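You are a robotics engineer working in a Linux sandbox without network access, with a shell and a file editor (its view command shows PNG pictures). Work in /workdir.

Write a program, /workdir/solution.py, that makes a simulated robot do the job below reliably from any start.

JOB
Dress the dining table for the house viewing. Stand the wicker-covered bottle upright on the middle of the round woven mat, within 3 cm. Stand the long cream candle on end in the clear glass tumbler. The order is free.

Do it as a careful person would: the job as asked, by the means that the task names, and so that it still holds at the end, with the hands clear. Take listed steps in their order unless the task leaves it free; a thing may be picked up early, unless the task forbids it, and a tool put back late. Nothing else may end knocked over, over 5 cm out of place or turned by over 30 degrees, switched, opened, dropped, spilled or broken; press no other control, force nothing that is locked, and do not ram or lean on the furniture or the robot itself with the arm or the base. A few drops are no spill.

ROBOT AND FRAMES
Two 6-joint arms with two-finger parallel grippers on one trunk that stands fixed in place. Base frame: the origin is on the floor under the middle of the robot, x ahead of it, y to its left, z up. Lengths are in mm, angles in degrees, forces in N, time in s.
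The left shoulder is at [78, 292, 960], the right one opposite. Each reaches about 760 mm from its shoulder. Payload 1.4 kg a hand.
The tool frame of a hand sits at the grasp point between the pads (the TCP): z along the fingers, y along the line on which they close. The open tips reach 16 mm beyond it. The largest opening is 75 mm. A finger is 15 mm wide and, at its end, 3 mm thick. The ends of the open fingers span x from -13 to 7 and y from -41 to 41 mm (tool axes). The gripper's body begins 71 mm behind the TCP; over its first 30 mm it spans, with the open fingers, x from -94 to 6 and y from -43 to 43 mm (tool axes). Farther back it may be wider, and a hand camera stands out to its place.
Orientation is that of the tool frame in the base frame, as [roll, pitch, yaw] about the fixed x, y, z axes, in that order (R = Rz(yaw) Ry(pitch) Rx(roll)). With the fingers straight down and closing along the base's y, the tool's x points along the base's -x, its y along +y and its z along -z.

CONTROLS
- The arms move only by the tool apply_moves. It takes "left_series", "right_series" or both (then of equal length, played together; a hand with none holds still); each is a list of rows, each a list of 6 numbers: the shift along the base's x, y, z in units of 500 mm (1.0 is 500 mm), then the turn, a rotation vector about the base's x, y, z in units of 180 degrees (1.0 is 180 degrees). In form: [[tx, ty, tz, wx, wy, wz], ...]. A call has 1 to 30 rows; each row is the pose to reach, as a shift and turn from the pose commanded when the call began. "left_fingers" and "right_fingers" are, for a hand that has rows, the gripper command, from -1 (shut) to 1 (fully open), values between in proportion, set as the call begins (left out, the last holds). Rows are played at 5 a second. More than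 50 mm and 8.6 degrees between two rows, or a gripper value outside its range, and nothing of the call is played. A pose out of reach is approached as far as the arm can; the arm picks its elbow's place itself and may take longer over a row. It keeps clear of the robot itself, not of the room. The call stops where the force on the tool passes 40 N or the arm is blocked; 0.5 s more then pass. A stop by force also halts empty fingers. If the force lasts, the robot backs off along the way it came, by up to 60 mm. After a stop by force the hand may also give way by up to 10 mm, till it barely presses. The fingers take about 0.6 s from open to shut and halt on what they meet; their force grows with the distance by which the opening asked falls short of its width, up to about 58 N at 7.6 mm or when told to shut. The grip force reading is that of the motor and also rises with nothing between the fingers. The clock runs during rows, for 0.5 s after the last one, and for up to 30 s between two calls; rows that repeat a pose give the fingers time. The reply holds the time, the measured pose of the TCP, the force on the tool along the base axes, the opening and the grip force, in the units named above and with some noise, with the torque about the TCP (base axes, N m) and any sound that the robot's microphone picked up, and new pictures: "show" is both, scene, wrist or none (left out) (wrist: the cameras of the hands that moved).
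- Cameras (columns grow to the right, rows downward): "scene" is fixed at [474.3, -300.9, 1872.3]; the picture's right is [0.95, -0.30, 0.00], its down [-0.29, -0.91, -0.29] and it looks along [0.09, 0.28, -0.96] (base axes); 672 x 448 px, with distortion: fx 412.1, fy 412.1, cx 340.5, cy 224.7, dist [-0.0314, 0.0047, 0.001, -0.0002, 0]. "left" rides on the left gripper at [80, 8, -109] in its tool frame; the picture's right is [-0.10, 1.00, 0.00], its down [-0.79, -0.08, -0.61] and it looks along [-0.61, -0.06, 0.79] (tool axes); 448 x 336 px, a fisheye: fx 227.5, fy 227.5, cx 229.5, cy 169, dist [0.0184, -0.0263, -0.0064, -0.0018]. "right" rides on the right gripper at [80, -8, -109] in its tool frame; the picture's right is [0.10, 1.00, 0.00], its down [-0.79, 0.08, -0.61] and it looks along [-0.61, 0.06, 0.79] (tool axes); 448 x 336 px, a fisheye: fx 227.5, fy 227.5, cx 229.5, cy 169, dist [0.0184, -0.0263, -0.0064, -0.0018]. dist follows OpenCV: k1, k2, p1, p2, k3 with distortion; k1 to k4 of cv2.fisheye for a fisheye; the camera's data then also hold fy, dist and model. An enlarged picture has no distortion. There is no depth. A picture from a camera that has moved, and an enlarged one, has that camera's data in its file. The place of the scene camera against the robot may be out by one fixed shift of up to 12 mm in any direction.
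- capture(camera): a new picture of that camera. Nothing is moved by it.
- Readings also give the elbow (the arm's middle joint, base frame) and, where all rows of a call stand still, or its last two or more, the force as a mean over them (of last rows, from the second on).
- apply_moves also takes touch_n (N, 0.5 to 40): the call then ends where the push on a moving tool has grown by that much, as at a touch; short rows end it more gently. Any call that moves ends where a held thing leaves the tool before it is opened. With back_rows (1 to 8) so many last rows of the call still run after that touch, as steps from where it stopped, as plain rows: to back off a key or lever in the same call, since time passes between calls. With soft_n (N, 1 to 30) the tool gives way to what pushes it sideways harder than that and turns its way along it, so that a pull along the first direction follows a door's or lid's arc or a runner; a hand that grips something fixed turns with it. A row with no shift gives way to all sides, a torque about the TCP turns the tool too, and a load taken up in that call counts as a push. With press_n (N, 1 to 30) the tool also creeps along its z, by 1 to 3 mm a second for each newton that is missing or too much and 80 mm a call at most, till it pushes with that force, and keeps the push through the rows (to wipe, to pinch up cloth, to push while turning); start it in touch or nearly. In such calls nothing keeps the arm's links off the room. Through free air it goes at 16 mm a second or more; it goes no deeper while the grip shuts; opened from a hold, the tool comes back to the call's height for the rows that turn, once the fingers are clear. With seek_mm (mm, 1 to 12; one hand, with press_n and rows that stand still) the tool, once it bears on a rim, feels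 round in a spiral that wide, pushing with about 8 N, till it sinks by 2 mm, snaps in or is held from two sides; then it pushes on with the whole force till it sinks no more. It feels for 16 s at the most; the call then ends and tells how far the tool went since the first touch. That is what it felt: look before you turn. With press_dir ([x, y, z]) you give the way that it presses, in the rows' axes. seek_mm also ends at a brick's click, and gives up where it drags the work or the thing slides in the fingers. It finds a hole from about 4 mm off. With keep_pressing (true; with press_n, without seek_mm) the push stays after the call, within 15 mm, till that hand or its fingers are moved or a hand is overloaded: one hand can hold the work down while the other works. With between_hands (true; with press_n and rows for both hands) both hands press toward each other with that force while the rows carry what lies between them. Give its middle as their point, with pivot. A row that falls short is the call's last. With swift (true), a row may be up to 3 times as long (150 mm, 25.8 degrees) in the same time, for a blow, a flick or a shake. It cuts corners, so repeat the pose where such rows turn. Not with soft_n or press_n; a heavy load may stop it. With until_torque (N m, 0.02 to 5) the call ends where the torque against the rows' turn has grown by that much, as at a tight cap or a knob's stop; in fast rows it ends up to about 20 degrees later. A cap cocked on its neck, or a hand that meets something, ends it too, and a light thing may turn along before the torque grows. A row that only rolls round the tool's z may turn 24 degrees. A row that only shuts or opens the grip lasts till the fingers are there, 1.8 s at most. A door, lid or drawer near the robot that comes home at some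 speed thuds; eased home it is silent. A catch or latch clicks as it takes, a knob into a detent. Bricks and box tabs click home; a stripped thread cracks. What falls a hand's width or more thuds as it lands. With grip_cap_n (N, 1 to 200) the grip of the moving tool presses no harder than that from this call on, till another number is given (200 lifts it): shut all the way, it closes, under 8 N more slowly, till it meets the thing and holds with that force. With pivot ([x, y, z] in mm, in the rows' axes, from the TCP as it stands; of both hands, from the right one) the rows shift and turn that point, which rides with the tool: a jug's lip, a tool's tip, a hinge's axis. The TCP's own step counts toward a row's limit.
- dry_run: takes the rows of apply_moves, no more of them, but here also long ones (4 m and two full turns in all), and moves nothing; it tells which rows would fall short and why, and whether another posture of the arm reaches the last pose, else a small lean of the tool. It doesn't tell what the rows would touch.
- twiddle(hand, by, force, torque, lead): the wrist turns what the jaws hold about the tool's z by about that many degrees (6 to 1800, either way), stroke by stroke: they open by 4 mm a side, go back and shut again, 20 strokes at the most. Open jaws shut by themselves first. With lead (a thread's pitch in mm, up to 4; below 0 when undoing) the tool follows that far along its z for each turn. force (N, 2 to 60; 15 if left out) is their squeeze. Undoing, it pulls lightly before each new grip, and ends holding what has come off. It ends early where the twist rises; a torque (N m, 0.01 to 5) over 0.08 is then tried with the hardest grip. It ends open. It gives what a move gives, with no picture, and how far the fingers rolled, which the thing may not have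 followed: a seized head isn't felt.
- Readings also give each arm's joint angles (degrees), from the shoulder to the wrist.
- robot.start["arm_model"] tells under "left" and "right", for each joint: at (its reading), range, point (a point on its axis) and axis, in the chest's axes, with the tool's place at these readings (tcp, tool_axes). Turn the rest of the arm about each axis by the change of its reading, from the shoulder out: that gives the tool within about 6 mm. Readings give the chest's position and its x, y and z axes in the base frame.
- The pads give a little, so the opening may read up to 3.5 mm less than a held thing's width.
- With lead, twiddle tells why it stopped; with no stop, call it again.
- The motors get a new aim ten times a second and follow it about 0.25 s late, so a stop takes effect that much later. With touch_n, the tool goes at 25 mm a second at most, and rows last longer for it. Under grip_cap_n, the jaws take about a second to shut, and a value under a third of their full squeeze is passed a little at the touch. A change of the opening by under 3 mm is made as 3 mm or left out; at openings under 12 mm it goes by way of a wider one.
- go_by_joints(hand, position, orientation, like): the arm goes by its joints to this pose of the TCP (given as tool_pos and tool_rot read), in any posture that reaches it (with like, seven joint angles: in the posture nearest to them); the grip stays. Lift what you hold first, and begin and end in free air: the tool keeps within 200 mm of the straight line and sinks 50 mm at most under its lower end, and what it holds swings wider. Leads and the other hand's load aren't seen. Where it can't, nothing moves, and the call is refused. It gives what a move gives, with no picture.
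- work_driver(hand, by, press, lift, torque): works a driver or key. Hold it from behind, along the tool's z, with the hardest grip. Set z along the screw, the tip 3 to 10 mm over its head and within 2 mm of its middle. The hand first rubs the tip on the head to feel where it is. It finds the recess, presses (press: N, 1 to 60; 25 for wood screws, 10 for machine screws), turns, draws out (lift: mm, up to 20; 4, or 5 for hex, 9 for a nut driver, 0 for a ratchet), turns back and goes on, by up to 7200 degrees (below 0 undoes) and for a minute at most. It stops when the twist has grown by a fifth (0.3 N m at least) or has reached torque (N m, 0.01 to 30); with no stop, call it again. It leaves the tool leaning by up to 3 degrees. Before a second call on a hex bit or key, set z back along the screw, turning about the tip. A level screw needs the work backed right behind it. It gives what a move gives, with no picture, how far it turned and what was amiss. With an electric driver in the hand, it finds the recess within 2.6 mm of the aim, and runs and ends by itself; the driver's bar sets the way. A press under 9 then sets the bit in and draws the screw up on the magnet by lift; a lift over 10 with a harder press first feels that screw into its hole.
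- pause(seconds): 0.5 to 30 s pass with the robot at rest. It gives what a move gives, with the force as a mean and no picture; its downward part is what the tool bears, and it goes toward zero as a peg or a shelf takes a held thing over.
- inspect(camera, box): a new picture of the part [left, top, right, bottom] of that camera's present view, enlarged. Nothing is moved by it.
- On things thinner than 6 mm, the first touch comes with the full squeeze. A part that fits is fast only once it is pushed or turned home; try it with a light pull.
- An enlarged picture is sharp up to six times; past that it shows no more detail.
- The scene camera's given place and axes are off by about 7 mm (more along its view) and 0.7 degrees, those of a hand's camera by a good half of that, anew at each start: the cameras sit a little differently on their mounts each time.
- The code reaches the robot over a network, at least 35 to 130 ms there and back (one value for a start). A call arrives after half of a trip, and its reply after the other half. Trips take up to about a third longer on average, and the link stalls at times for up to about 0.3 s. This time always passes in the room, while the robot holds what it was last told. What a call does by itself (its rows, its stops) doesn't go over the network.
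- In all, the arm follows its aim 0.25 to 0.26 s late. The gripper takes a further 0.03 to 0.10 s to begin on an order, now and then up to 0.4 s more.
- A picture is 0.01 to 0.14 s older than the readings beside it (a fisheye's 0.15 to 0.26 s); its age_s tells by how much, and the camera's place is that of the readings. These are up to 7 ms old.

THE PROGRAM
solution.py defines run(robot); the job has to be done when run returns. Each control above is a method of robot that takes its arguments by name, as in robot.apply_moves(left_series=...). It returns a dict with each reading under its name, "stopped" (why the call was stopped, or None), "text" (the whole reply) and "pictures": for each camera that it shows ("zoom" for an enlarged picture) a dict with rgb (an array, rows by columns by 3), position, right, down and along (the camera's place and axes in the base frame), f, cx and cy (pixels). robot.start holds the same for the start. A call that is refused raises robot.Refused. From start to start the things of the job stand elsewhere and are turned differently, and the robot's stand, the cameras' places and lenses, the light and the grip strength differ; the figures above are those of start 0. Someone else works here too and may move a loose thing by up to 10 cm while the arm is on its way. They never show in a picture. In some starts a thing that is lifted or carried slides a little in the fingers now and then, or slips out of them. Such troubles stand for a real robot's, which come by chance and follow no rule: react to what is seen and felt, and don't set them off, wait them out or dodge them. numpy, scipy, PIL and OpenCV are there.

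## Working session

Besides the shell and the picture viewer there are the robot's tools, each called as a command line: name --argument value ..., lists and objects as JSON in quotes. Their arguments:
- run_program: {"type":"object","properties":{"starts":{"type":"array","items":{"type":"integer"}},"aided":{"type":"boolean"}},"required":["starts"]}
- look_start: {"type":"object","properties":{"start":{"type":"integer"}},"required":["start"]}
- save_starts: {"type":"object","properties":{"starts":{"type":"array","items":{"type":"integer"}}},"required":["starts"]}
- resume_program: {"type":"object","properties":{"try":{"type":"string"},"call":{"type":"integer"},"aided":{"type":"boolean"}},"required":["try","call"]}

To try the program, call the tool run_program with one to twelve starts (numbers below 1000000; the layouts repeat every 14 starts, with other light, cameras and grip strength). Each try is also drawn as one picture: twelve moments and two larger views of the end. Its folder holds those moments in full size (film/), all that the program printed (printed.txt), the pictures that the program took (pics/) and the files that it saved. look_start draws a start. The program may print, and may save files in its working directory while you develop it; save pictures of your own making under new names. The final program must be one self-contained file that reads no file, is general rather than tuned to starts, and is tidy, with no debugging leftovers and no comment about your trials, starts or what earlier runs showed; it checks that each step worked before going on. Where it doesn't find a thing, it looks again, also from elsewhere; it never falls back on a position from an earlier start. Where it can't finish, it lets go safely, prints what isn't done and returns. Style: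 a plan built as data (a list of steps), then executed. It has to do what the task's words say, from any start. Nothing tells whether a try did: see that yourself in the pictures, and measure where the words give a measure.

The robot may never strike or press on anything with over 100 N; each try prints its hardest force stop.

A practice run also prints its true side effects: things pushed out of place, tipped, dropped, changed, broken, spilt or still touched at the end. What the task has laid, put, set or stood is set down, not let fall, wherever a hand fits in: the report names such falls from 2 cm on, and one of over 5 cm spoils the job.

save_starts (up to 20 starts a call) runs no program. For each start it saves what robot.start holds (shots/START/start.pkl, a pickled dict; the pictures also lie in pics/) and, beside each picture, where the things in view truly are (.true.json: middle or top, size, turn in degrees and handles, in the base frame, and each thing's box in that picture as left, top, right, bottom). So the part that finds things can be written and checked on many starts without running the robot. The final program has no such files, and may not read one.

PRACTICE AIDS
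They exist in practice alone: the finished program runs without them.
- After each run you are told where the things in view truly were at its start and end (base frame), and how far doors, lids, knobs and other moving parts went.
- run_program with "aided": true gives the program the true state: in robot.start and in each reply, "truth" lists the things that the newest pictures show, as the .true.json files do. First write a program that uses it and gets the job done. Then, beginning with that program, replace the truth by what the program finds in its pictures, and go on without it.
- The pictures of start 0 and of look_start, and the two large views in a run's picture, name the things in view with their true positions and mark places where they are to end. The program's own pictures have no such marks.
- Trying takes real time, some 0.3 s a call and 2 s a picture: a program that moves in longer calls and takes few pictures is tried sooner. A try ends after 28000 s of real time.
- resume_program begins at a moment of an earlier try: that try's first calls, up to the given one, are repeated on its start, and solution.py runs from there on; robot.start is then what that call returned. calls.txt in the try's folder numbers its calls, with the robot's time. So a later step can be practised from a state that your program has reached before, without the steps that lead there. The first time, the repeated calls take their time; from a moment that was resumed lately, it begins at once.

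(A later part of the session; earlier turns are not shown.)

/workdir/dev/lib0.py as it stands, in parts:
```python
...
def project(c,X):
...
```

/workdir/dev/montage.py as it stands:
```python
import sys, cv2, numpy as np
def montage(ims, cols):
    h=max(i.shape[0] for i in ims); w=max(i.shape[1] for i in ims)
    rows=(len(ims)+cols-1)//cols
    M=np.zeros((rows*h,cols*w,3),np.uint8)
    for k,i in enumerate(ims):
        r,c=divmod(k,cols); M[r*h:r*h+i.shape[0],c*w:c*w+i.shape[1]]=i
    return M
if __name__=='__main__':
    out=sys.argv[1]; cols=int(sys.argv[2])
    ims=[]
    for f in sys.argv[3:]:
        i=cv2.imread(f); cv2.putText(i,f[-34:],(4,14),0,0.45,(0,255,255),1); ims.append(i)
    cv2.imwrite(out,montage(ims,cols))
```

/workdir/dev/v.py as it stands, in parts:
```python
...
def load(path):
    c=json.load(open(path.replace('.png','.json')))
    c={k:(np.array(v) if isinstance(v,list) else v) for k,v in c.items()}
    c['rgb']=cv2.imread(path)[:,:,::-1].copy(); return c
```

View /workdir/dev/m1.png

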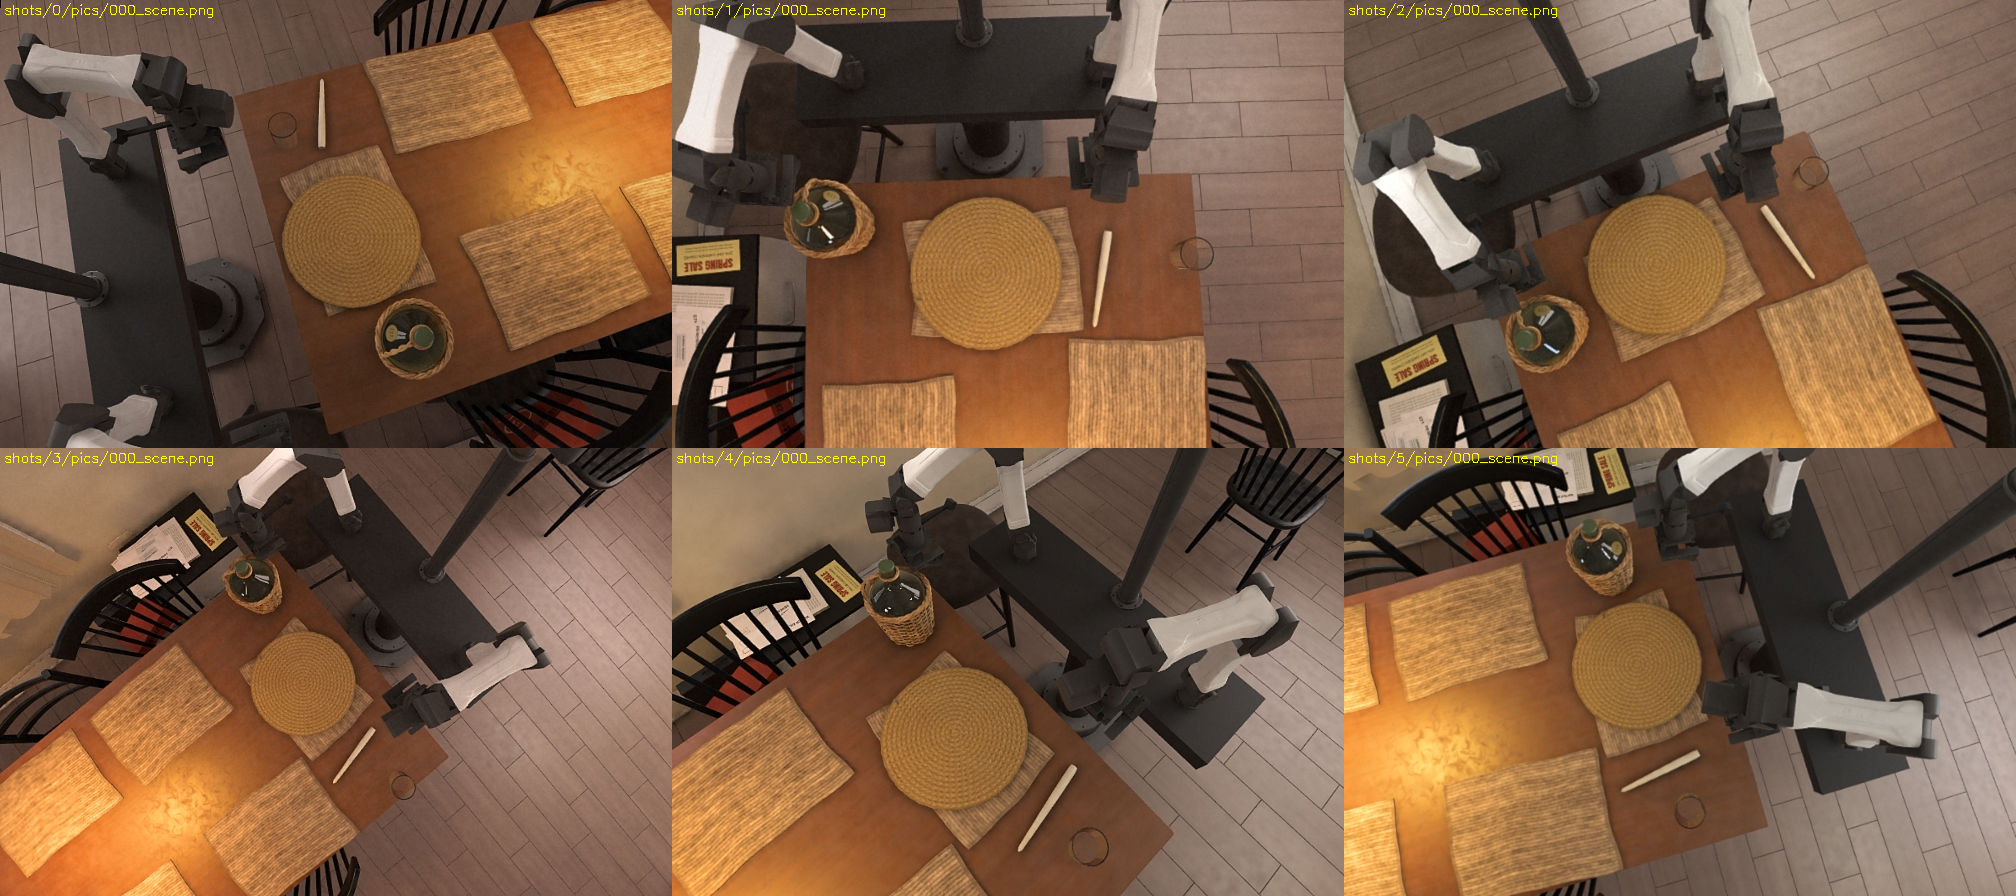

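```bash
cd /workdir; P=runs/014_start9/pics; python3 dev/montage.py dev/m1.png 4 $P/000_left.png $P/001_left.png $P/002_left.png $P/004_left.png $P/005_left.png $P/007_left.png $P/012_left.png $P/029_left.png $P/008_zoom.png $P/013_zoom.png $P/030_zoom.png;  python3 dev/montage.py dev/m2.png 3 $P/001_scene.png $P/004_scene.png $P/007_scene.png $P/011_scene.png $P/012_scene.png $P/029_scene.png; cat runs/014_start9/printed.txt
```

```text
goto [  2.  21. 111.  18.  93.   5.] 64
 t 2.8 [478.4 286.1 863.3] dp [ 0.4 -2.9  5.3] dq [ 0.2 -0.7 -0.2  0.5 -0.4  0.4] F [0.6, -0.7, 2.2] o 48.8 0.0
 t 4.6 [480.6 286.8 803.4] dp [ 2.6 -2.2  5.4] dq [ 0.1 -0.5 -0.5  0.7 -0.4  0.3] F [-1.8, -1.2, 2.0] o 48.8 0.0
STOPPED stopped in row 10 (left hand): the force on the tool changed by as much as was asked; the commanded pose now lies on the row's line, as far along as the tool got
touch t 7.2 [478.7 286.6 773.9] dp [0. 0. 0.] dq [-0.   0.  -0.   0.1 -0.   0. ] F [0.0, 0.6, 0.9] o 48.8 0.1
time: 7.2
left_tool_pos: [478.7, 286.6, 773.9]
left_tool_rot: [-179.6, 29.9, -175.9]
left_ft_force: [0.0, 0.6, 0.9]
left_ft_torque: [-0.03, 0.04, 0.03
grip t 9.4 [479.3 287.7 773.7] dp [ 0.6  1.1 -0.2] dq [-0.1  0.   0.1 -0.3  0.1 -0.1] F [2.6, 1.1, 0.1] o 15.5 58.4
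     candle [[493.0, 289.0, 761.0], -176.0, 0, [750.0, 772.0]]
lift t 11.1 [472.7 288.8 803.5] dp [ -6.6   1.1 -10.2] dq [ 0.   0.9  0.9 -0.3  0.2 -0. ] F [-0.6, -0.7, -4.7] o 15.5 57.4
     candle [[486.0, 290.0, 790.0], -176.0, 2, [775.0, 805.0]]
-60 11; -50 12; 70 4; 80 23; goto [  8.  41.  69.  66. 150. -95.] 22
hover t 18.5 [ 532.4  406.2 1007.6] dp [-2.6  3.2 -2.4] dq [-0.5 -1.4  1.9 -1.7 -1.5 -0.9] F [1.6, -1.5, 0.1] o 15.5 58.2
     candle [[537.0, 415.0, 986.0], 57.0, 84, [864.0, 1107.0]]
     tumbler [[535.0, 403.0, 796.0], -79.0, 0, [750.0, 842.0]]
axis [ 5.7  8.8 99.5]
fix t 20.3 [ 532.3  393.9 1010.9] dp [-0.7  2.9  0.9] dq [-0.4 -1.4  1.4 -1.7 -1.5 -1.7] F [-0.8, 0.4, 0.4] o 15.5 57.9
     candle [[539.0, 404.0, 990.0], 20.0, 90, [869.0, 1110.0]]
axis [  0.   0. 100.]
fix t 21.5 [ 528.9  393.6 1005.3] dp [-0.1  3.6 -4.7] dq [-0.5 -0.7  1.2 -1.8 -1.5 -1.8] F [2.5, -0.1, 0.2] o 15.5 57.5
     candle [[536.0, 404.0, 984.0], 3.0, 90, [863.0, 1105.0]]
axis [  0.   0. 100.]
fix t 22.5 [ 527.9  392.6 1003.1] dp [-0.1  3.6 -6.9] dq [-0.6 -0.6  1.6 -2.  -1.5 -1.9] F [2.7, -0.4, -0.6] o 15.5 58.2
     candle [[534.0, 403.0, 982.0], 1.0, 90, [861.0, 1103.0]]
in t 25.4 [527.7 391.1 926.2] dp [-0.3  2.1  1.2] dq [-0.4 -1.5  1.3 -1.7 -1.5 -1.4] F [-1.0, 0.4, 1.6] o 15.5 57.9
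     candle [[535.0, 402.0, 906.0], 35.0, 90, [785.0, 1026.0]]
down t 26.5 [528.3 391.1 921.5] dp [0.3 2.1 0.5] dq [-0.4 -1.3  1.2 -1.6 -1.5 -1.4] F [-1.5, 0.3, 0.8] o 15.5 57.8
     candle [[536.0, 402.0, 901.0], 37.0, 90, [780.0, 1022.0]]
down t 27.5 [527.  391.  917.3] dp [-1.   2.   0.3] dq [-0.4 -1.4  1.5 -1.7 -1.5 -1.4] F [-4.1, 1.6, 1.7] o 15.5 58.2
     candle [[534.0, 402.0, 897.0], 25.0, 90, [776.0, 1018.0]]
down t 28.5 [527.5 391.2 914.1] dp [-0.5  2.2  1.1] dq [-0.4 -1.4  1.3 -1.6 -1.5 -1.4] F [-0.8, -0.5, 1.6] o 15.5 58.5
     candle [[535.0, 402.0, 894.0], 32.0, 90, [773.0, 1014.0]]
down t 29.5 [527.1 391.  909. ] dp [-0.9  2.   0. ] dq [-0.4 -1.4  1.5 -1.9 -1.5 -1.3] F [0.3, -0.6, 1.0] o 15.5 58.0
     candle [[535.0, 402.0, 889.0], 33.0, 90, [768.0, 1009.0]]
down t 30.5 [527.3 390.9 905. ] dp [-0.7  1.9  0. ] dq [-0.4 -1.3  1.4 -1.8 -1.5 -1.3] F [-0.5, 0.6, 0.5] o 15.5 58.1
     candle [[535.0, 402.0, 884.0], 21.0, 90, [764.0, 1005.0]]
down t 31.5 [527.5 391.3 902.9] dp [-0.5  2.3  1.9] dq [-0.4 -1.6  1.5 -1.7 -1.4 -1.3] F [-1.7, 1.4, 2.1] o 15.5 58.2
     candle [[535.0, 402.0, 883.0], 24.0, 90, [762.0, 1003.0]]
down t 32.5 [527.7 391.2 902.5] dp [-0.3  2.2  5.5] dq [-0.3 -1.8  1.3 -1.4 -0.8 -1.3] F [-2.6, 1.4, 3.1] o 15.5 58.0
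     candle [[535.0, 402.0, 883.0], -79.0, 91, [762.0, 1003.0]]
down t 33.5 [527.9 391.7 902.4] dp [-0.1  2.7  9.4] dq [-0.3 -1.9  1.2 -1.1 -0.3 -1.3] F [-2.4, 0.3, 2.9] o 15.5 58.0
     candle [[536.0, 402.0, 882.0], -94.0, 91, [762.0, 1003.0]]
down t 34.5 [528.2 391.5 902. ] dp [ 0.2  2.5 13. ] dq [-0.3 -2.2  1.  -0.8  0.3 -1.4] F [-1.4, -0.7, 3.7] o 15.5 58.2
     candle [[536.0, 402.0, 882.0], -94.0, 92, [761.0, 1003.0]]
down t 35.5 [528.7 391.2 901.8] dp [ 0.7  2.2 16.8] dq [-0.2 -2.4  0.9 -0.6  0.8 -1.5] F [-1.6, 0.1, 5.0] o 15.5 57.9
     candle [[537.0, 401.0, 882.0], -95.0, 92, [761.0, 1003.0]]
down t 36.5 [528.9 390.9 901.5] dp [ 0.9  1.9 20.5] dq [-0.2 -2.7  1.  -0.4  1.4 -1.7] F [-1.2, -1.5, 5.7] o 15.5 58.5
     candle [[537.0, 401.0, 882.0], -92.0, 92, [761.0, 1003.0]]
     candle [[537.0, 402.0, 882.0], -97.0, 92, [761.0, 1003.0]]
     candle [[537.0, 402.0, 882.0], -97.0, 92, [761.0, 1003.0]]
     candle [[537.0, 402.0, 882.0], -97.0, 92, [761.0, 1003.0]]
     tumbler [[535.0, 403.0, 796.0], -79.0, 0, [750.0, 842.0]]
```

View /workdir/dev/m1.png

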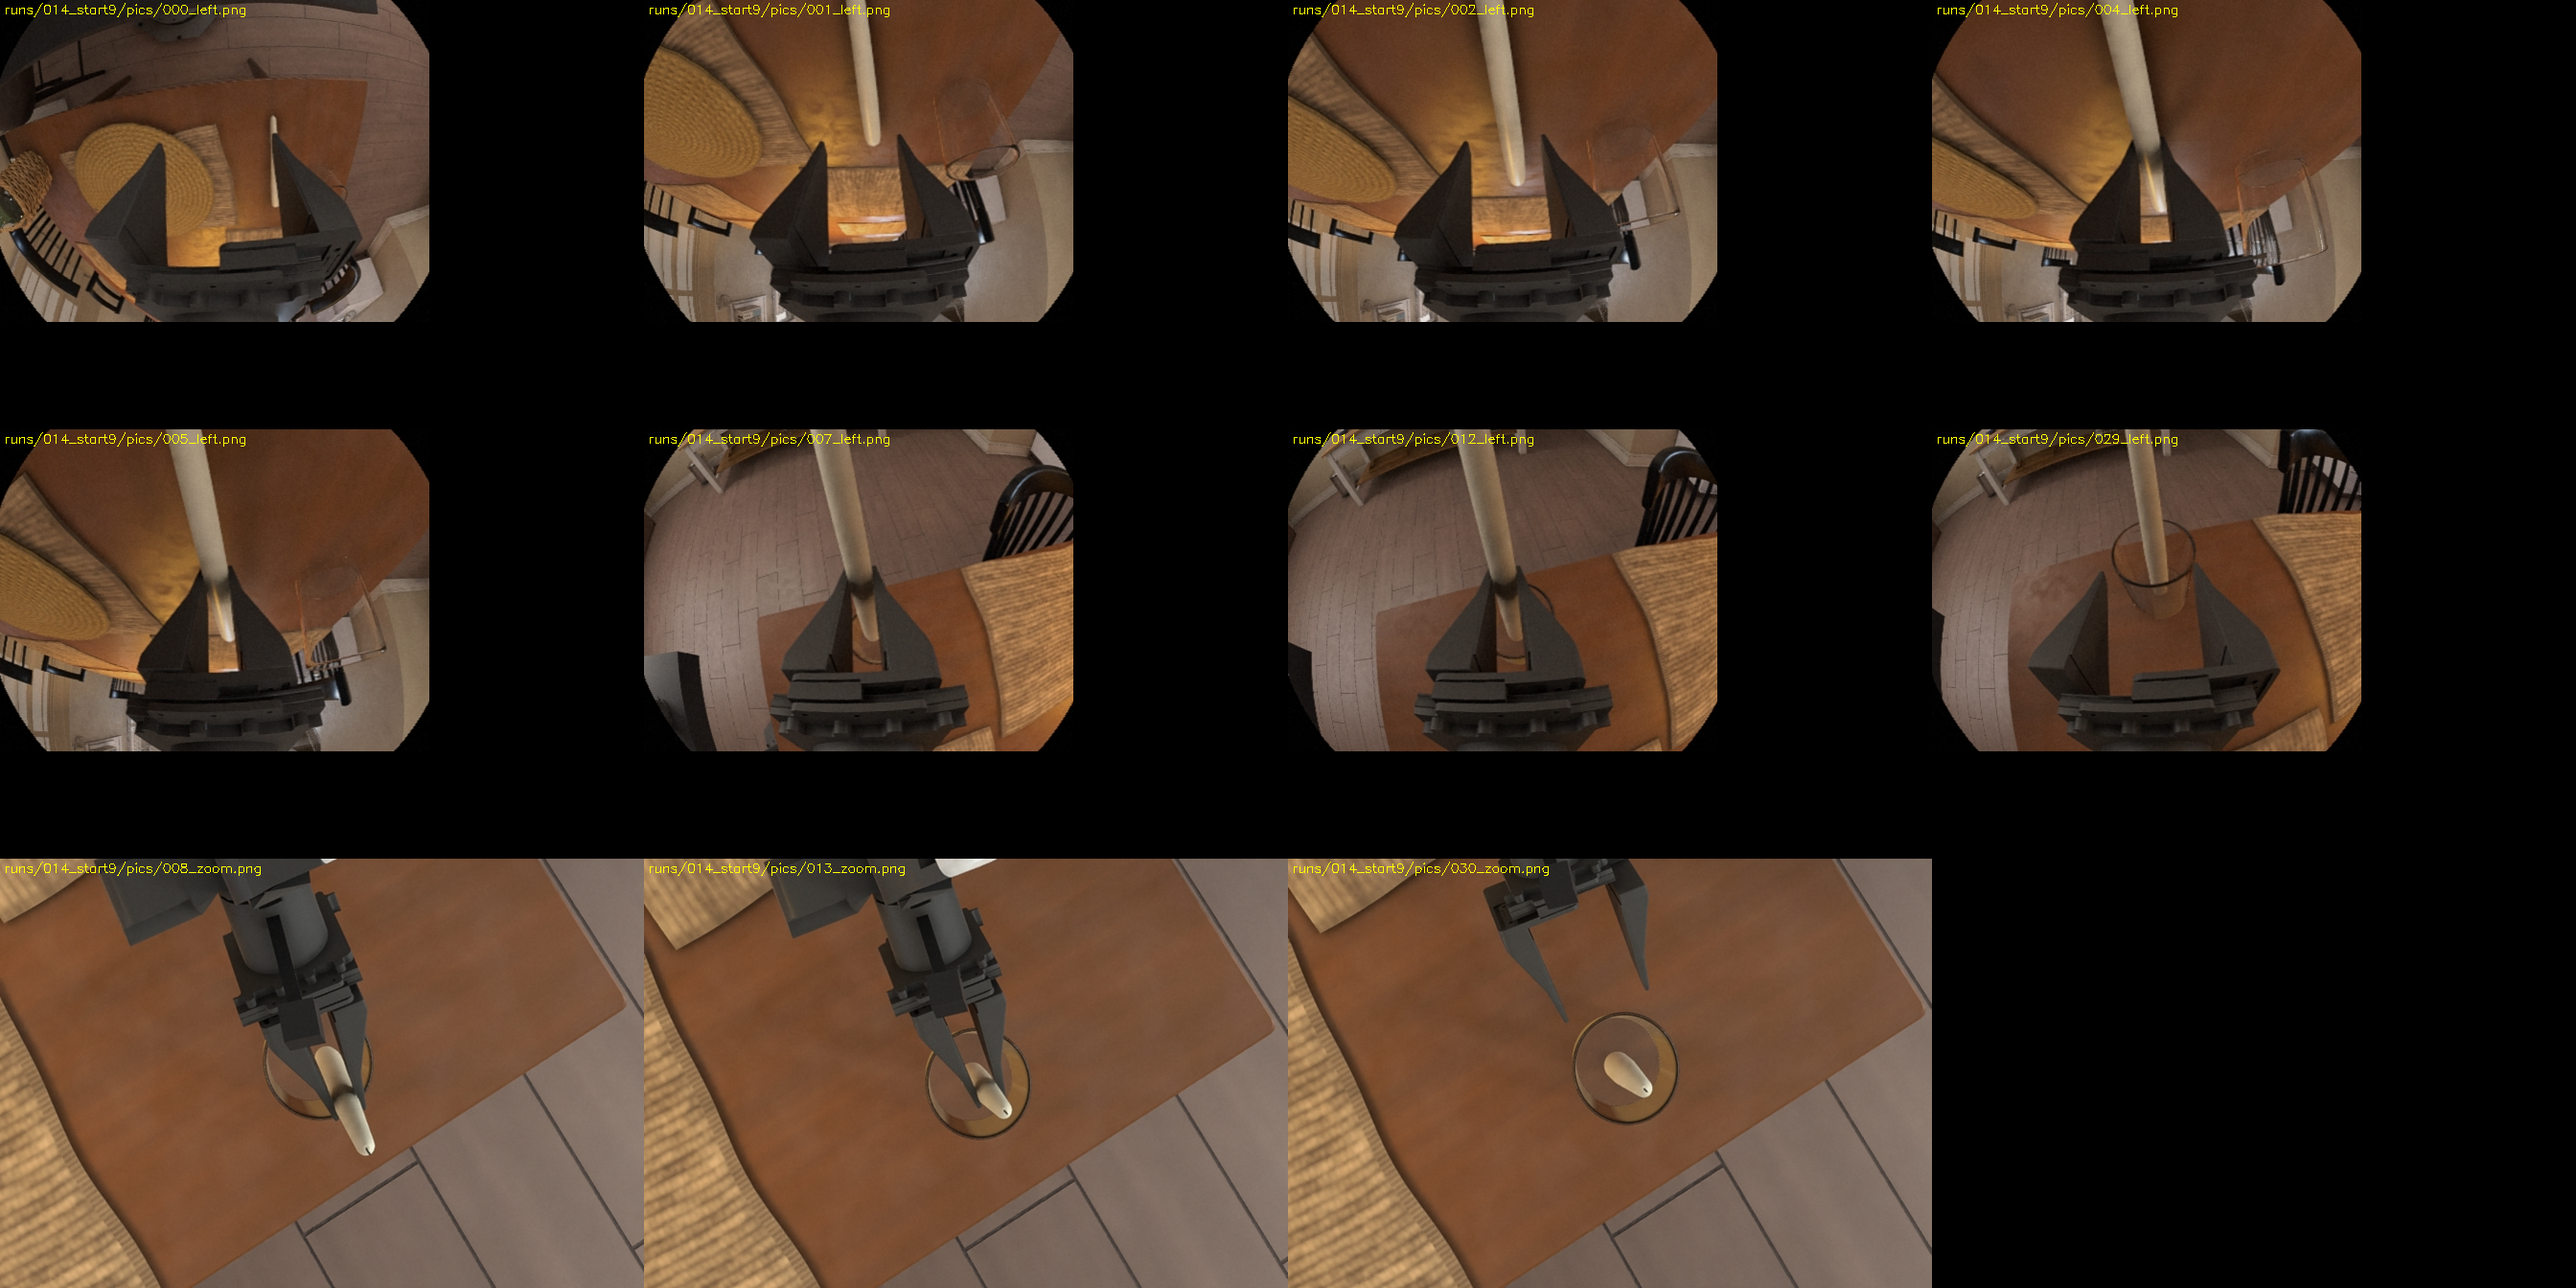

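View /workdir/dev/m2.png

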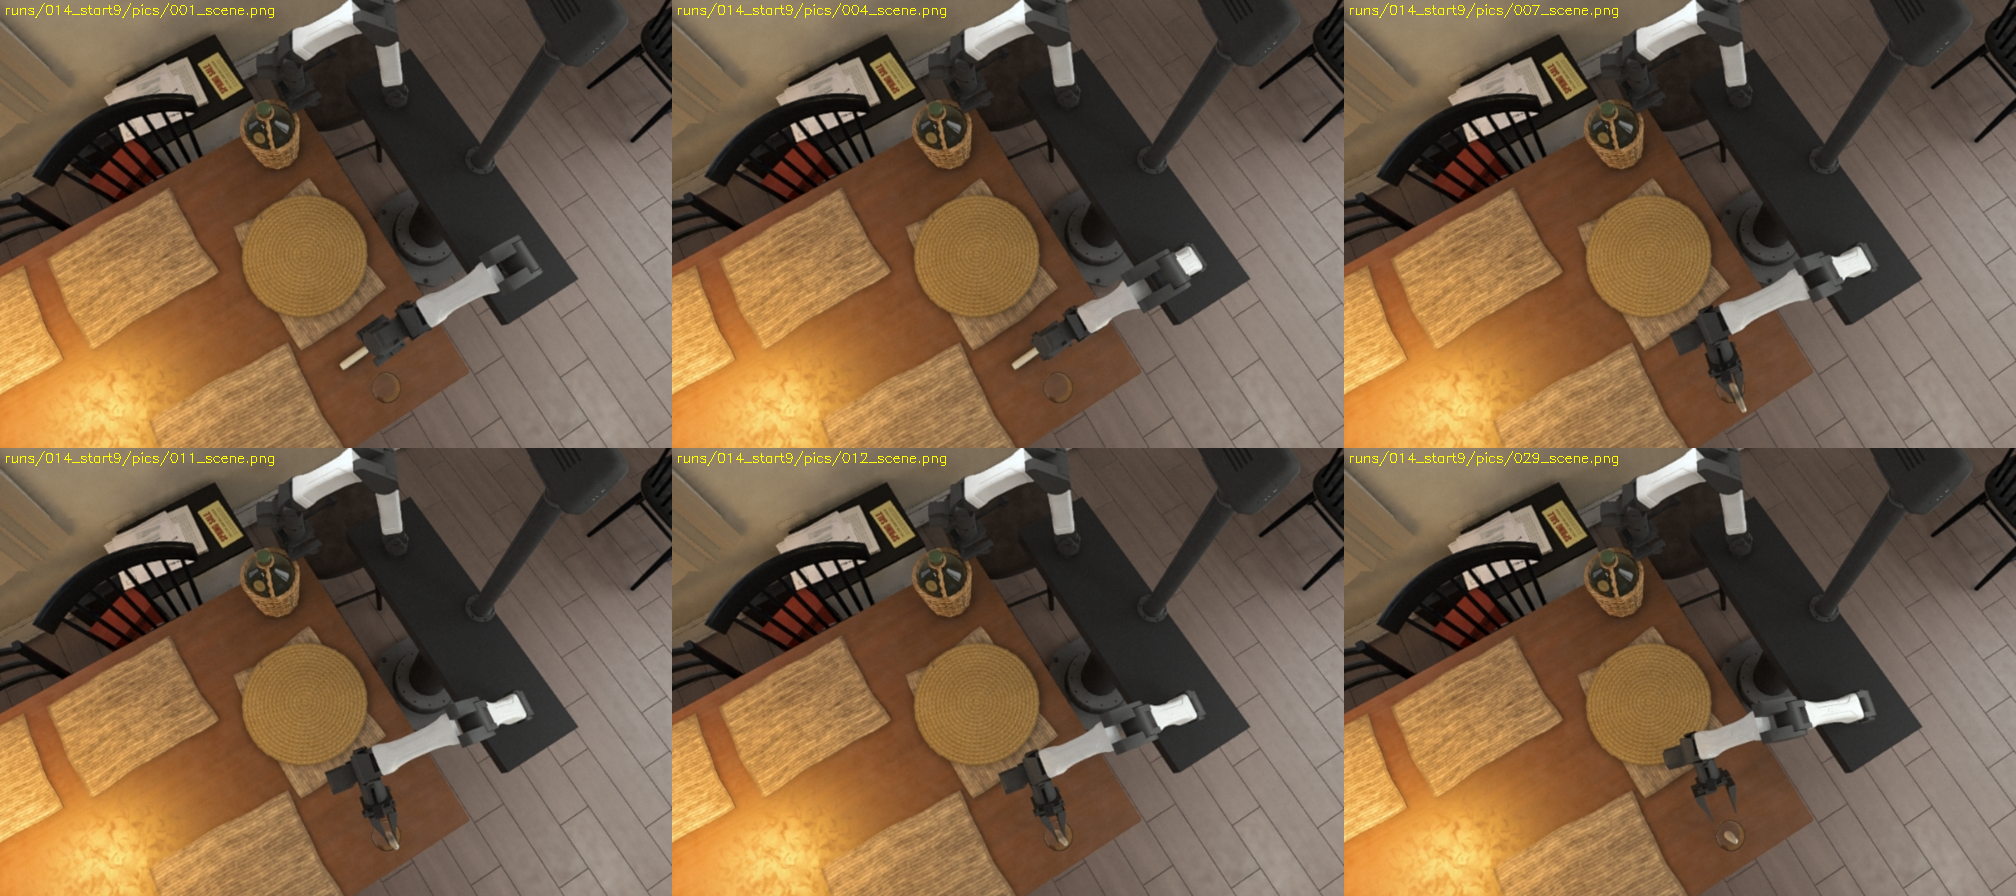

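save_starts --starts '[20,21,22,23,24,25,26,27,28,29,30,31,32,33,34,35,36,37,38,39]'

```text
shots/20: start.pkl, pics/000_scene.true.json, pics/000_right.true.json, pics/000_left.true.json
shots/21: start.pkl, pics/000_scene.true.json, pics/000_right.true.json, pics/000_left.true.json
shots/22: start.pkl, pics/000_scene.true.json, pics/000_right.true.json, pics/000_left.true.json
shots/23: start.pkl, pics/000_scene.true.json, pics/000_right.true.json, pics/000_left.true.json
shots/24: start.pkl, pics/000_scene.true.json, pics/000_right.true.json, pics/000_left.true.json
shots/25: start.pkl, pics/000_scene.true.json, pics/000_right.true.json, pics/000_left.true.json
shots/26: start.pkl, pics/000_scene.true.json, pics/000_right.true.json, pics/000_left.true.json
shots/27: start.pkl, pics/000_scene.true.json, pics/000_right.true.json, pics/000_left.true.json
shots/28: start.pkl, pics/000_scene.true.json, pics/000_right.true.json, pics/000_left.true.json
shots/29: start.pkl, pics/000_scene.true.json, pics/000_right.true.json, pics/000_left.true.json
shots/30: start.pkl, pics/000_scene.true.json, pics/000_right.true.json, pics/000_left.true.json
shots/31: start.pkl, pics/000_scene.true.json, pics/000_right.true.json, pics/000_left.true.json
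shots/32: start.pkl, pics/000_scene.true.json, pics/000_right.true.json, pics/000_left.true.json
shots/33: start.pkl, pics/000_scene.true.json, pics/000_right.true.json, pics/000_left.true.json
shots/34: start.pkl, pics/000_scene.true.json, pics/000_right.true.json, pics/000_left.true.json
shots/35: start.pkl, pics/000_scene.true.json, pics/000_right.true.json, pics/000_left.true.json
shots/36: start.pkl, pics/000_scene.true.json, pics/000_right.true.json, pics/000_left.true.json
shots/37: start.pkl, pics/000_scene.true.json, pics/000_right.true.json, pics/000_left.true.json
shots/38: start.pkl, pics/000_scene.true.json, pics/000_right.true.json, pics/000_left.true.json
shots/39: start.pkl, pics/000_scene.true.json, pics/000_right.true.json, pics/000_left.true.json
```

```bash
cd /workdir; cat > dev/t.py <<'E'
import pickle, numpy as np
np.set_printoptions(suppress=True,linewidth=200,precision=2)
for l in range(14):
  for s in (l,l+14,l+28):
    try: st=pickle.load(open(f'shots/{s}/start.pkl','rb'))
    except: continue
    c=st['pictures']['scene']
    print(s,np.round(c['position']),np.array(c['along']),round(c['f']),c['rgb'].shape,np.round(st['left_tool_pos']),np.round(st['right_tool_pos']))
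print(c.keys(), st.keys())
E
python3 dev/t.py
```

```text
0 [ 474. -301. 1872.] [ 0.09  0.28 -0.96] 412 (448, 672, 3) [ 284.  175. 1033.] [ 279. -442. 1030.]
14 [ 218.  234. 1821.] [ 0.34 -0.19 -0.92] 459 (448, 672, 3) [ 240.  132. 1033.] [ 395. -300.  884.]
28 [ 819.  263. 1813.] [-0.24 -0.23 -0.94] 511 (448, 672, 3) [ 276.  190. 1033.] [ 395. -300.  884.]
1 [ 556.   71. 1943.] [-0.1   0.   -0.99] 464 (448, 672, 3) [ 308.  246. 1033.] [ 297. -424.  972.]
15 [ 834.   39. 1871.] [-0.36  0.04 -0.93] 471 (448, 672, 3) [ 297.  259. 1033.] [ 299. -422.  979.]
29 [ 593.  116. 1937.] [-0.22 -0.05 -0.97] 486 (448, 672, 3) [ 286.  172. 1032.] [ 297. -423.  977.]
2 [ 515.   58. 1884.] [-0.14  0.06 -0.99] 404 (448, 672, 3) [ 309.  243. 1032.] [ 306. -298.  884.]
16 [ 459.  221. 1879.] [-0.1  -0.1  -0.99] 450 (448, 672, 3) [ 285.  272. 1032.] [ 307. -300.  885.]
30 [ 405.  286. 1869.] [-0.06 -0.18 -0.98] 377 (448, 672, 3) [ 290.  266. 1033.] [ 307. -300.  884.]
3 [ 461.  126. 1916.] [-0.05 -0.07 -1.  ] 317 (448, 672, 3) [ 293.  262. 1033.] [ 296. -418.  885.]
17 [ 810.   93. 1856.] [-0.39 -0.04 -0.92] 445 (448, 672, 3) [ 303.  254. 1033.] [ 295. -422.  885.]
31 [ 496.  121. 1916.] [-0.09 -0.08 -0.99] 352 (448, 672, 3) [ 296.  259. 1033.] [ 296. -418.  885.]
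4 [ 632.  269. 1808.] [-0.28 -0.3  -0.91] 405 (448, 672, 3) [ 276.  186. 1033.] [ 280. -450.  889.]
18 [ 574.   45. 1869.] [-0.23 -0.11 -0.97] 474 (448, 672, 3) [ 288.  168. 1032.] [ 280. -451.  889.]
32 [ 677.  211. 1817.] [-0.32 -0.25 -0.91] 431 (448, 672, 3) [ 248.  112. 1033.] [ 280. -451.  889.]
5 [ 468.  192. 1834.] [-0.04 -0.15 -0.99] 365 (448, 672, 3) [ 287.  170. 1032.] [ 306. -300.  884.]
19 [ 564.  -62. 1850.] [-0.08  0.14 -0.99] 290 (448, 672, 3) [ 242.  129. 1033.] [ 306. -300.  884.]
33 [ 601. -176. 1828.] [-0.12  0.19 -0.97] 322 (448, 672, 3) [ 283.  175. 1033.] [ 306. -302.  884.]
6 [ 573.  433. 2123.] [-0.15 -0.3  -0.94] 576 (448, 672, 3) [ 278.  184. 1033.] [ 307. -301.  884.]
20 [ 572.  302. 1794.] [-0.2  -0.28 -0.94] 452 (448, 672, 3) [ 241.  126. 1034.] [ 307. -301.  884.]
34 [ 490.  -86. 2208.] [-0.07  0.05 -1.  ] 511 (448, 672, 3) [ 274.  191. 1033.] [ 307. -301.  884.]
7 [ 601.   -7. 1914.] [-0.11  0.05 -0.99] 435 (448, 672, 3) [ 241.  130. 1033.] [ 364. -490.  887.]
21 [ 631.   94. 1906.] [-0.18 -0.1  -0.98] 429 (448, 672, 3) [ 240.  134. 1033.] [ 364. -490.  887.]
35 [ 877. -121. 1840.] [-0.38  0.14 -0.91] 477 (448, 672, 3) [ 309.  245. 1032.] [ 364. -490.  886.]
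8 [ 542. -205. 1850.] [-0.17  0.23 -0.96] 339 (448, 672, 3) [ 278.  281. 1033.] [ 306. -302.  885.]
22 [ 607.  219. 1879.] [-0.17 -0.12 -0.98] 514 (448, 672, 3) [ 290.  268. 1033.] [ 306. -302.  885.]
36 [ 342.  298. 1873.] [ 0.13 -0.19 -0.97] 368 (448, 672, 3) [ 305.  251. 1033.] [ 308. -300.  885.]
9 [ 589.  279. 2197.] [-0.14 -0.23 -0.96] 477 (448, 672, 3) [ 278.  183. 1034.] [ 284. -445.  889.]
23 [ 566.  120. 1874.] [-0.16 -0.14 -0.98] 359 (448, 672, 3) [ 246.  118. 1033.] [ 287. -443.  888.]
37 [ 466.  253. 1847.] [-0.03 -0.25 -0.97] 338 (448, 672, 3) [ 292.  163. 1032.] [ 284. -444.  889.]
10 [ 597.   40. 1876.] [-0.2  -0.08 -0.98] 466 (448, 672, 3) [ 244.  120. 1033.] [ 345. -514.  885.]
24 [ 696.  -34. 1861.] [-0.29  0.   -0.96] 475 (448, 672, 3) [ 253.  105. 1032.] [ 350. -517.  892.]
38 [ 458.   61. 1878.] [-0.07 -0.08 -0.99] 365 (448, 672, 3) [ 240.  128. 1033.] [ 270. -445. 1033.]
11 [ 572. -132. 1891.] [-0.13  0.12 -0.98] 334 (448, 672, 3) [ 314.  238. 1032.] [ 370. -482.  887.]
25 [ 764.   46. 1865.] [-0.28 -0.   -0.96] 468 (448, 672, 3) [ 312.  238. 1032.] [ 371. -481.  887.]
39 [ 648.  105. 1889.] [-0.22 -0.1  -0.97] 474 (448, 672, 3) [ 240.  133. 1033.] [ 370. -483.  887.]
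12 [ 477.   81. 1890.] [-0.18 -0.08 -0.98] 475 (448, 672, 3) [ 304.  251. 1033.] [ 295. -429.  973.]
26 [ 762.  -99. 1814.] [-0.35  0.08 -0.93] 462 (448, 672, 3) [ 311.  242. 1032.] [ 295. -429.  973.]
13 [ 574. -125. 1885.] [-0.17  0.12 -0.98] 392 (448, 672, 3) [ 310.  244. 1033.] [ 303. -410.  985.]
27 [ 333.  399. 2221.] [ 0.04 -0.26 -0.96] 470 (448, 672, 3) [ 314.  239. 1032.] [ 302. -410.  985.]
dict_keys(['position', 'right', 'down', 'along', 'f', 'cx', 'cy', 'fy', 'dist', 'model', 'age_s', 'rgb']) dict_keys(['stopped', 'text', 'time', 'left_tool_pos', 'left_tool_rot', 'left_ft_force', 'left_ft_torque', 'left_opening', 'left_gripper_force', 'left_joint angles', 'left_elbow', 'right_tool_pos', 'right_tool_rot', 'right_ft_force', 'right_ft_torque', 'right_opening', 'right_gripper_force', 'right_joint angles', 'right_elbow', 'chest position', 'chest axes', 'pictures', 'arm_model'])
```

```bash
mkdir -p /workdir/dev/src; cd /workdir; cat > dev/t.py <<'E'
import sys; sys.path.insert(0,'dev')
from lib0 import *; from montage import montage
def ortho(c,z,step=2.5):
    xs=np.arange(900,180,-step); ys=np.arange(700,-620,-step)
    X=np.stack(np.broadcast_arrays(xs[:,None],ys[None,:],z),-1).astype(float)
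    uv=project(c,X).astype(np.float32)
    return cv2.remap(c['rgb'],uv[...,0],uv[...,1],cv2.INTER_CUBIC)
ims=[]
for s in range(20,40):
    st=pickle.load(open(f'shots/{s}/start.pkl','rb')); c=st['pictures']['scene']
    c={k:(np.array(v) if isinstance(v,list) else v) for k,v in c.items()}
    o=ortho(c,760.)[:,:,::-1].copy(); cv2.putText(o,str(s),(4,14),0,0.5,(0,255,255),1); ims.append(o)
cv2.imwrite('dev/m1.png',montage(ims,4))
E
python3 dev/t.py
```

```text
(no output)
```

View /workdir/dev/m1.png

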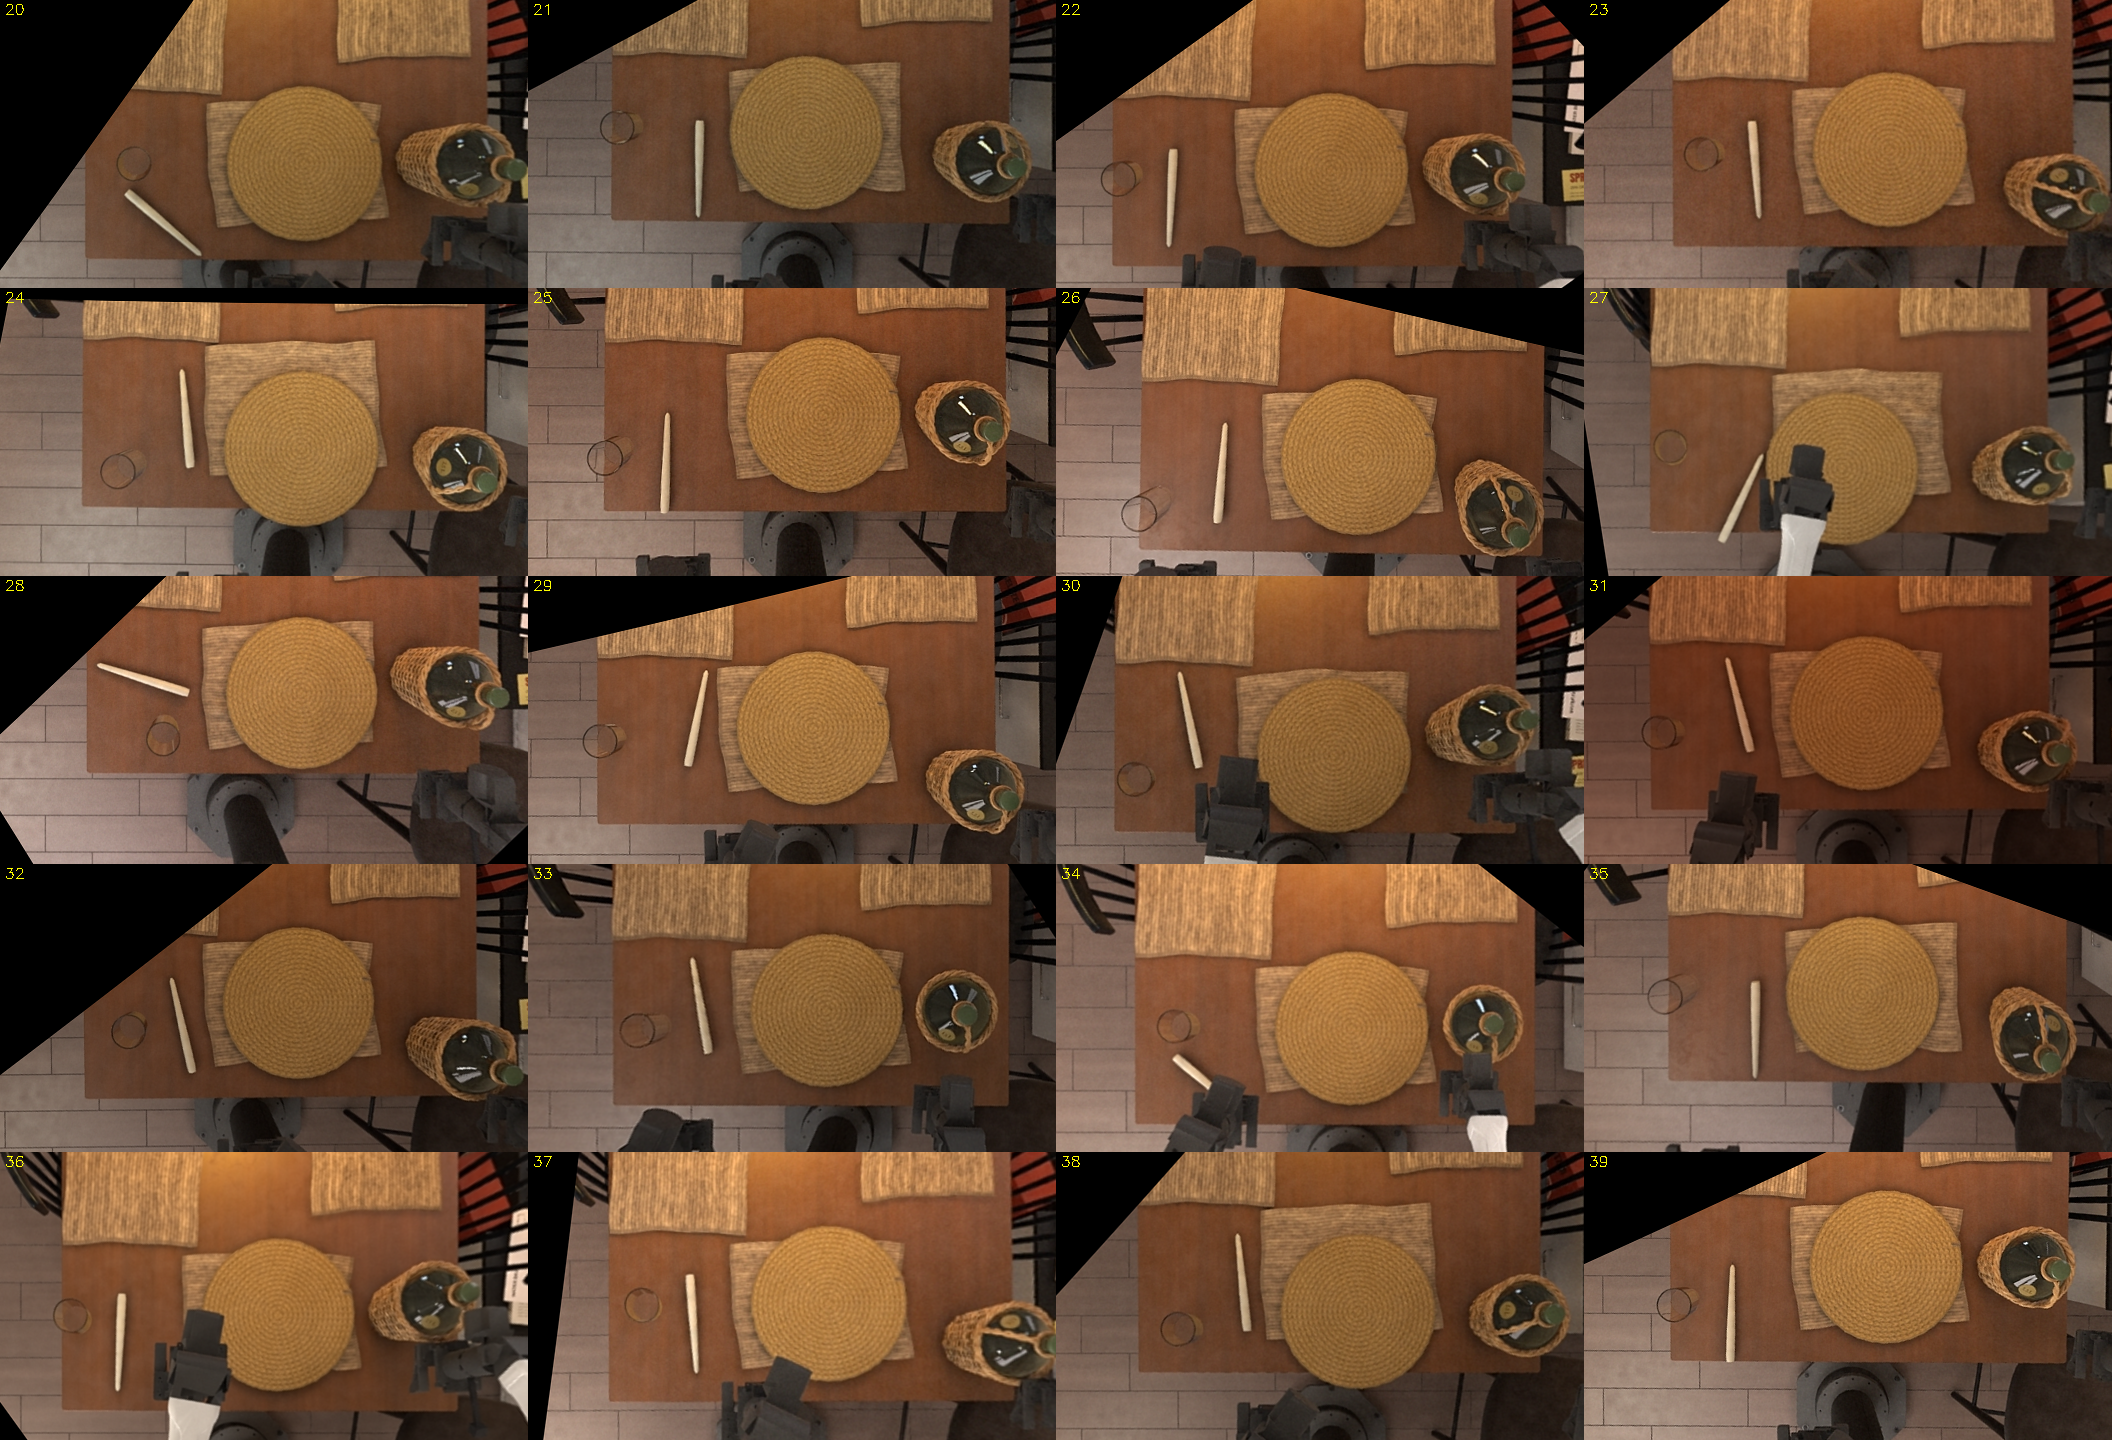

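save_starts --starts '[40,41,42,43,44,45,46,47,48,49,50,51,52,53,54,55,56,57,58,59]'

```text
shots/40: start.pkl, pics/000_scene.true.json, pics/000_right.true.json, pics/000_left.true.json
shots/41: start.pkl, pics/000_scene.true.json, pics/000_right.true.json, pics/000_left.true.json
shots/42: start.pkl, pics/000_scene.true.json, pics/000_right.true.json, pics/000_left.true.json
shots/43: start.pkl, pics/000_scene.true.json, pics/000_right.true.json, pics/000_left.true.json
shots/44: start.pkl, pics/000_scene.true.json, pics/000_right.true.json, pics/000_left.true.json
shots/45: start.pkl, pics/000_scene.true.json, pics/000_right.true.json, pics/000_left.true.json
shots/46: start.pkl, pics/000_scene.true.json, pics/000_right.true.json, pics/000_left.true.json
shots/47: start.pkl, pics/000_scene.true.json, pics/000_right.true.json, pics/000_left.true.json
shots/48: start.pkl, pics/000_scene.true.json, pics/000_right.true.json, pics/000_left.true.json
shots/49: start.pkl, pics/000_scene.true.json, pics/000_right.true.json, pics/000_left.true.json
shots/50: start.pkl, pics/000_scene.true.json, pics/000_right.true.json, pics/000_left.true.json
shots/51: start.pkl, pics/000_scene.true.json, pics/000_right.true.json, pics/000_left.true.json
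shots/52: start.pkl, pics/000_scene.true.json, pics/000_right.true.json, pics/000_left.true.json
shots/53: start.pkl, pics/000_scene.true.json, pics/000_right.true.json, pics/000_left.true.json
shots/54: start.pkl, pics/000_scene.true.json, pics/000_right.true.json, pics/000_left.true.json
shots/55: start.pkl, pics/000_scene.true.json, pics/000_right.true.json, pics/000_left.true.json
shots/56: start.pkl, pics/000_scene.true.json, pics/000_right.true.json, pics/000_left.true.json
shots/57: start.pkl, pics/000_scene.true.json, pics/000_right.true.json, pics/000_left.true.json
shots/58: start.pkl, pics/000_scene.true.json, pics/000_right.true.json, pics/000_left.true.json
shots/59: start.pkl, pics/000_scene.true.json, pics/000_right.true.json, pics/000_left.true.json
```

save_starts --starts '[60,61,62,63,64,65,66,67,68,69,70,71,72,73,74,75,76,77,78,79]'

```text
shots/60: start.pkl, pics/000_scene.true.json, pics/000_right.true.json, pics/000_left.true.json
shots/61: start.pkl, pics/000_scene.true.json, pics/000_right.true.json, pics/000_left.true.json
shots/62: start.pkl, pics/000_scene.true.json, pics/000_right.true.json, pics/000_left.true.json
shots/63: start.pkl, pics/000_scene.true.json, pics/000_right.true.json, pics/000_left.true.json
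shots/64: start.pkl, pics/000_scene.true.json, pics/000_right.true.json, pics/000_left.true.json
shots/65: start.pkl, pics/000_scene.true.json, pics/000_right.true.json, pics/000_left.true.json
shots/66: start.pkl, pics/000_scene.true.json, pics/000_right.true.json, pics/000_left.true.json
shots/67: start.pkl, pics/000_scene.true.json, pics/000_right.true.json, pics/000_left.true.json
shots/68: start.pkl, pics/000_scene.true.json, pics/000_right.true.json, pics/000_left.true.json
shots/69: start.pkl, pics/000_scene.true.json, pics/000_right.true.json, pics/000_left.true.json
shots/70: start.pkl, pics/000_scene.true.json, pics/000_right.true.json, pics/000_left.true.json
shots/71: start.pkl, pics/000_scene.true.json, pics/000_right.true.json, pics/000_left.true.json
shots/72: start.pkl, pics/000_scene.true.json, pics/000_right.true.json, pics/000_left.true.json
shots/73: start.pkl, pics/000_scene.true.json, pics/000_right.true.json, pics/000_left.true.json
shots/74: start.pkl, pics/000_scene.true.json, pics/000_right.true.json, pics/000_left.true.json
shots/75: start.pkl, pics/000_scene.true.json, pics/000_right.true.json, pics/000_left.true.json
shots/76: start.pkl, pics/000_scene.true.json, pics/000_right.true.json, pics/000_left.true.json
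shots/77: start.pkl, pics/000_scene.true.json, pics/000_right.true.json, pics/000_left.true.json
shots/78: start.pkl, pics/000_scene.true.json, pics/000_right.true.json, pics/000_left.true.json
shots/79: start.pkl, pics/000_scene.true.json, pics/000_right.true.json, pics/000_left.true.json
```

save_starts --starts '[80,81,82,83,84,85,86,87,88,89,90,91,92,93,94,95,96,97,98,99]'

```text
shots/80: start.pkl, pics/000_scene.true.json, pics/000_right.true.json, pics/000_left.true.json
shots/81: start.pkl, pics/000_scene.true.json, pics/000_right.true.json, pics/000_left.true.json
shots/82: start.pkl, pics/000_scene.true.json, pics/000_right.true.json, pics/000_left.true.json
shots/83: start.pkl, pics/000_scene.true.json, pics/000_right.true.json, pics/000_left.true.json
shots/84: start.pkl, pics/000_scene.true.json, pics/000_right.true.json, pics/000_left.true.json
shots/85: start.pkl, pics/000_scene.true.json, pics/000_right.true.json, pics/000_left.true.json
shots/86: start.pkl, pics/000_scene.true.json, pics/000_right.true.json, pics/000_left.true.json
shots/87: start.pkl, pics/000_scene.true.json, pics/000_right.true.json, pics/000_left.true.json
shots/88: start.pkl, pics/000_scene.true.json, pics/000_right.true.json, pics/000_left.true.json
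shots/89: start.pkl, pics/000_scene.true.json, pics/000_right.true.json, pics/000_left.true.json
shots/90: start.pkl, pics/000_scene.true.json, pics/000_right.true.json, pics/000_left.true.json
shots/91: start.pkl, pics/000_scene.true.json, pics/000_right.true.json, pics/000_left.true.json
shots/92: start.pkl, pics/000_scene.true.json, pics/000_right.true.json, pics/000_left.true.json
shots/93: start.pkl, pics/000_scene.true.json, pics/000_right.true.json, pics/000_left.true.json
shots/94: start.pkl, pics/000_scene.true.json, pics/000_right.true.json, pics/000_left.true.json
shots/95: start.pkl, pics/000_scene.true.json, pics/000_right.true.json, pics/000_left.true.json
shots/96: start.pkl, pics/000_scene.true.json, pics/000_right.true.json, pics/000_left.true.json
shots/97: start.pkl, pics/000_scene.true.json, pics/000_right.true.json, pics/000_left.true.json
shots/98: start.pkl, pics/000_scene.true.json, pics/000_right.true.json, pics/000_left.true.json
shots/99: start.pkl, pics/000_scene.true.json, pics/000_right.true.json, pics/000_left.true.json
```

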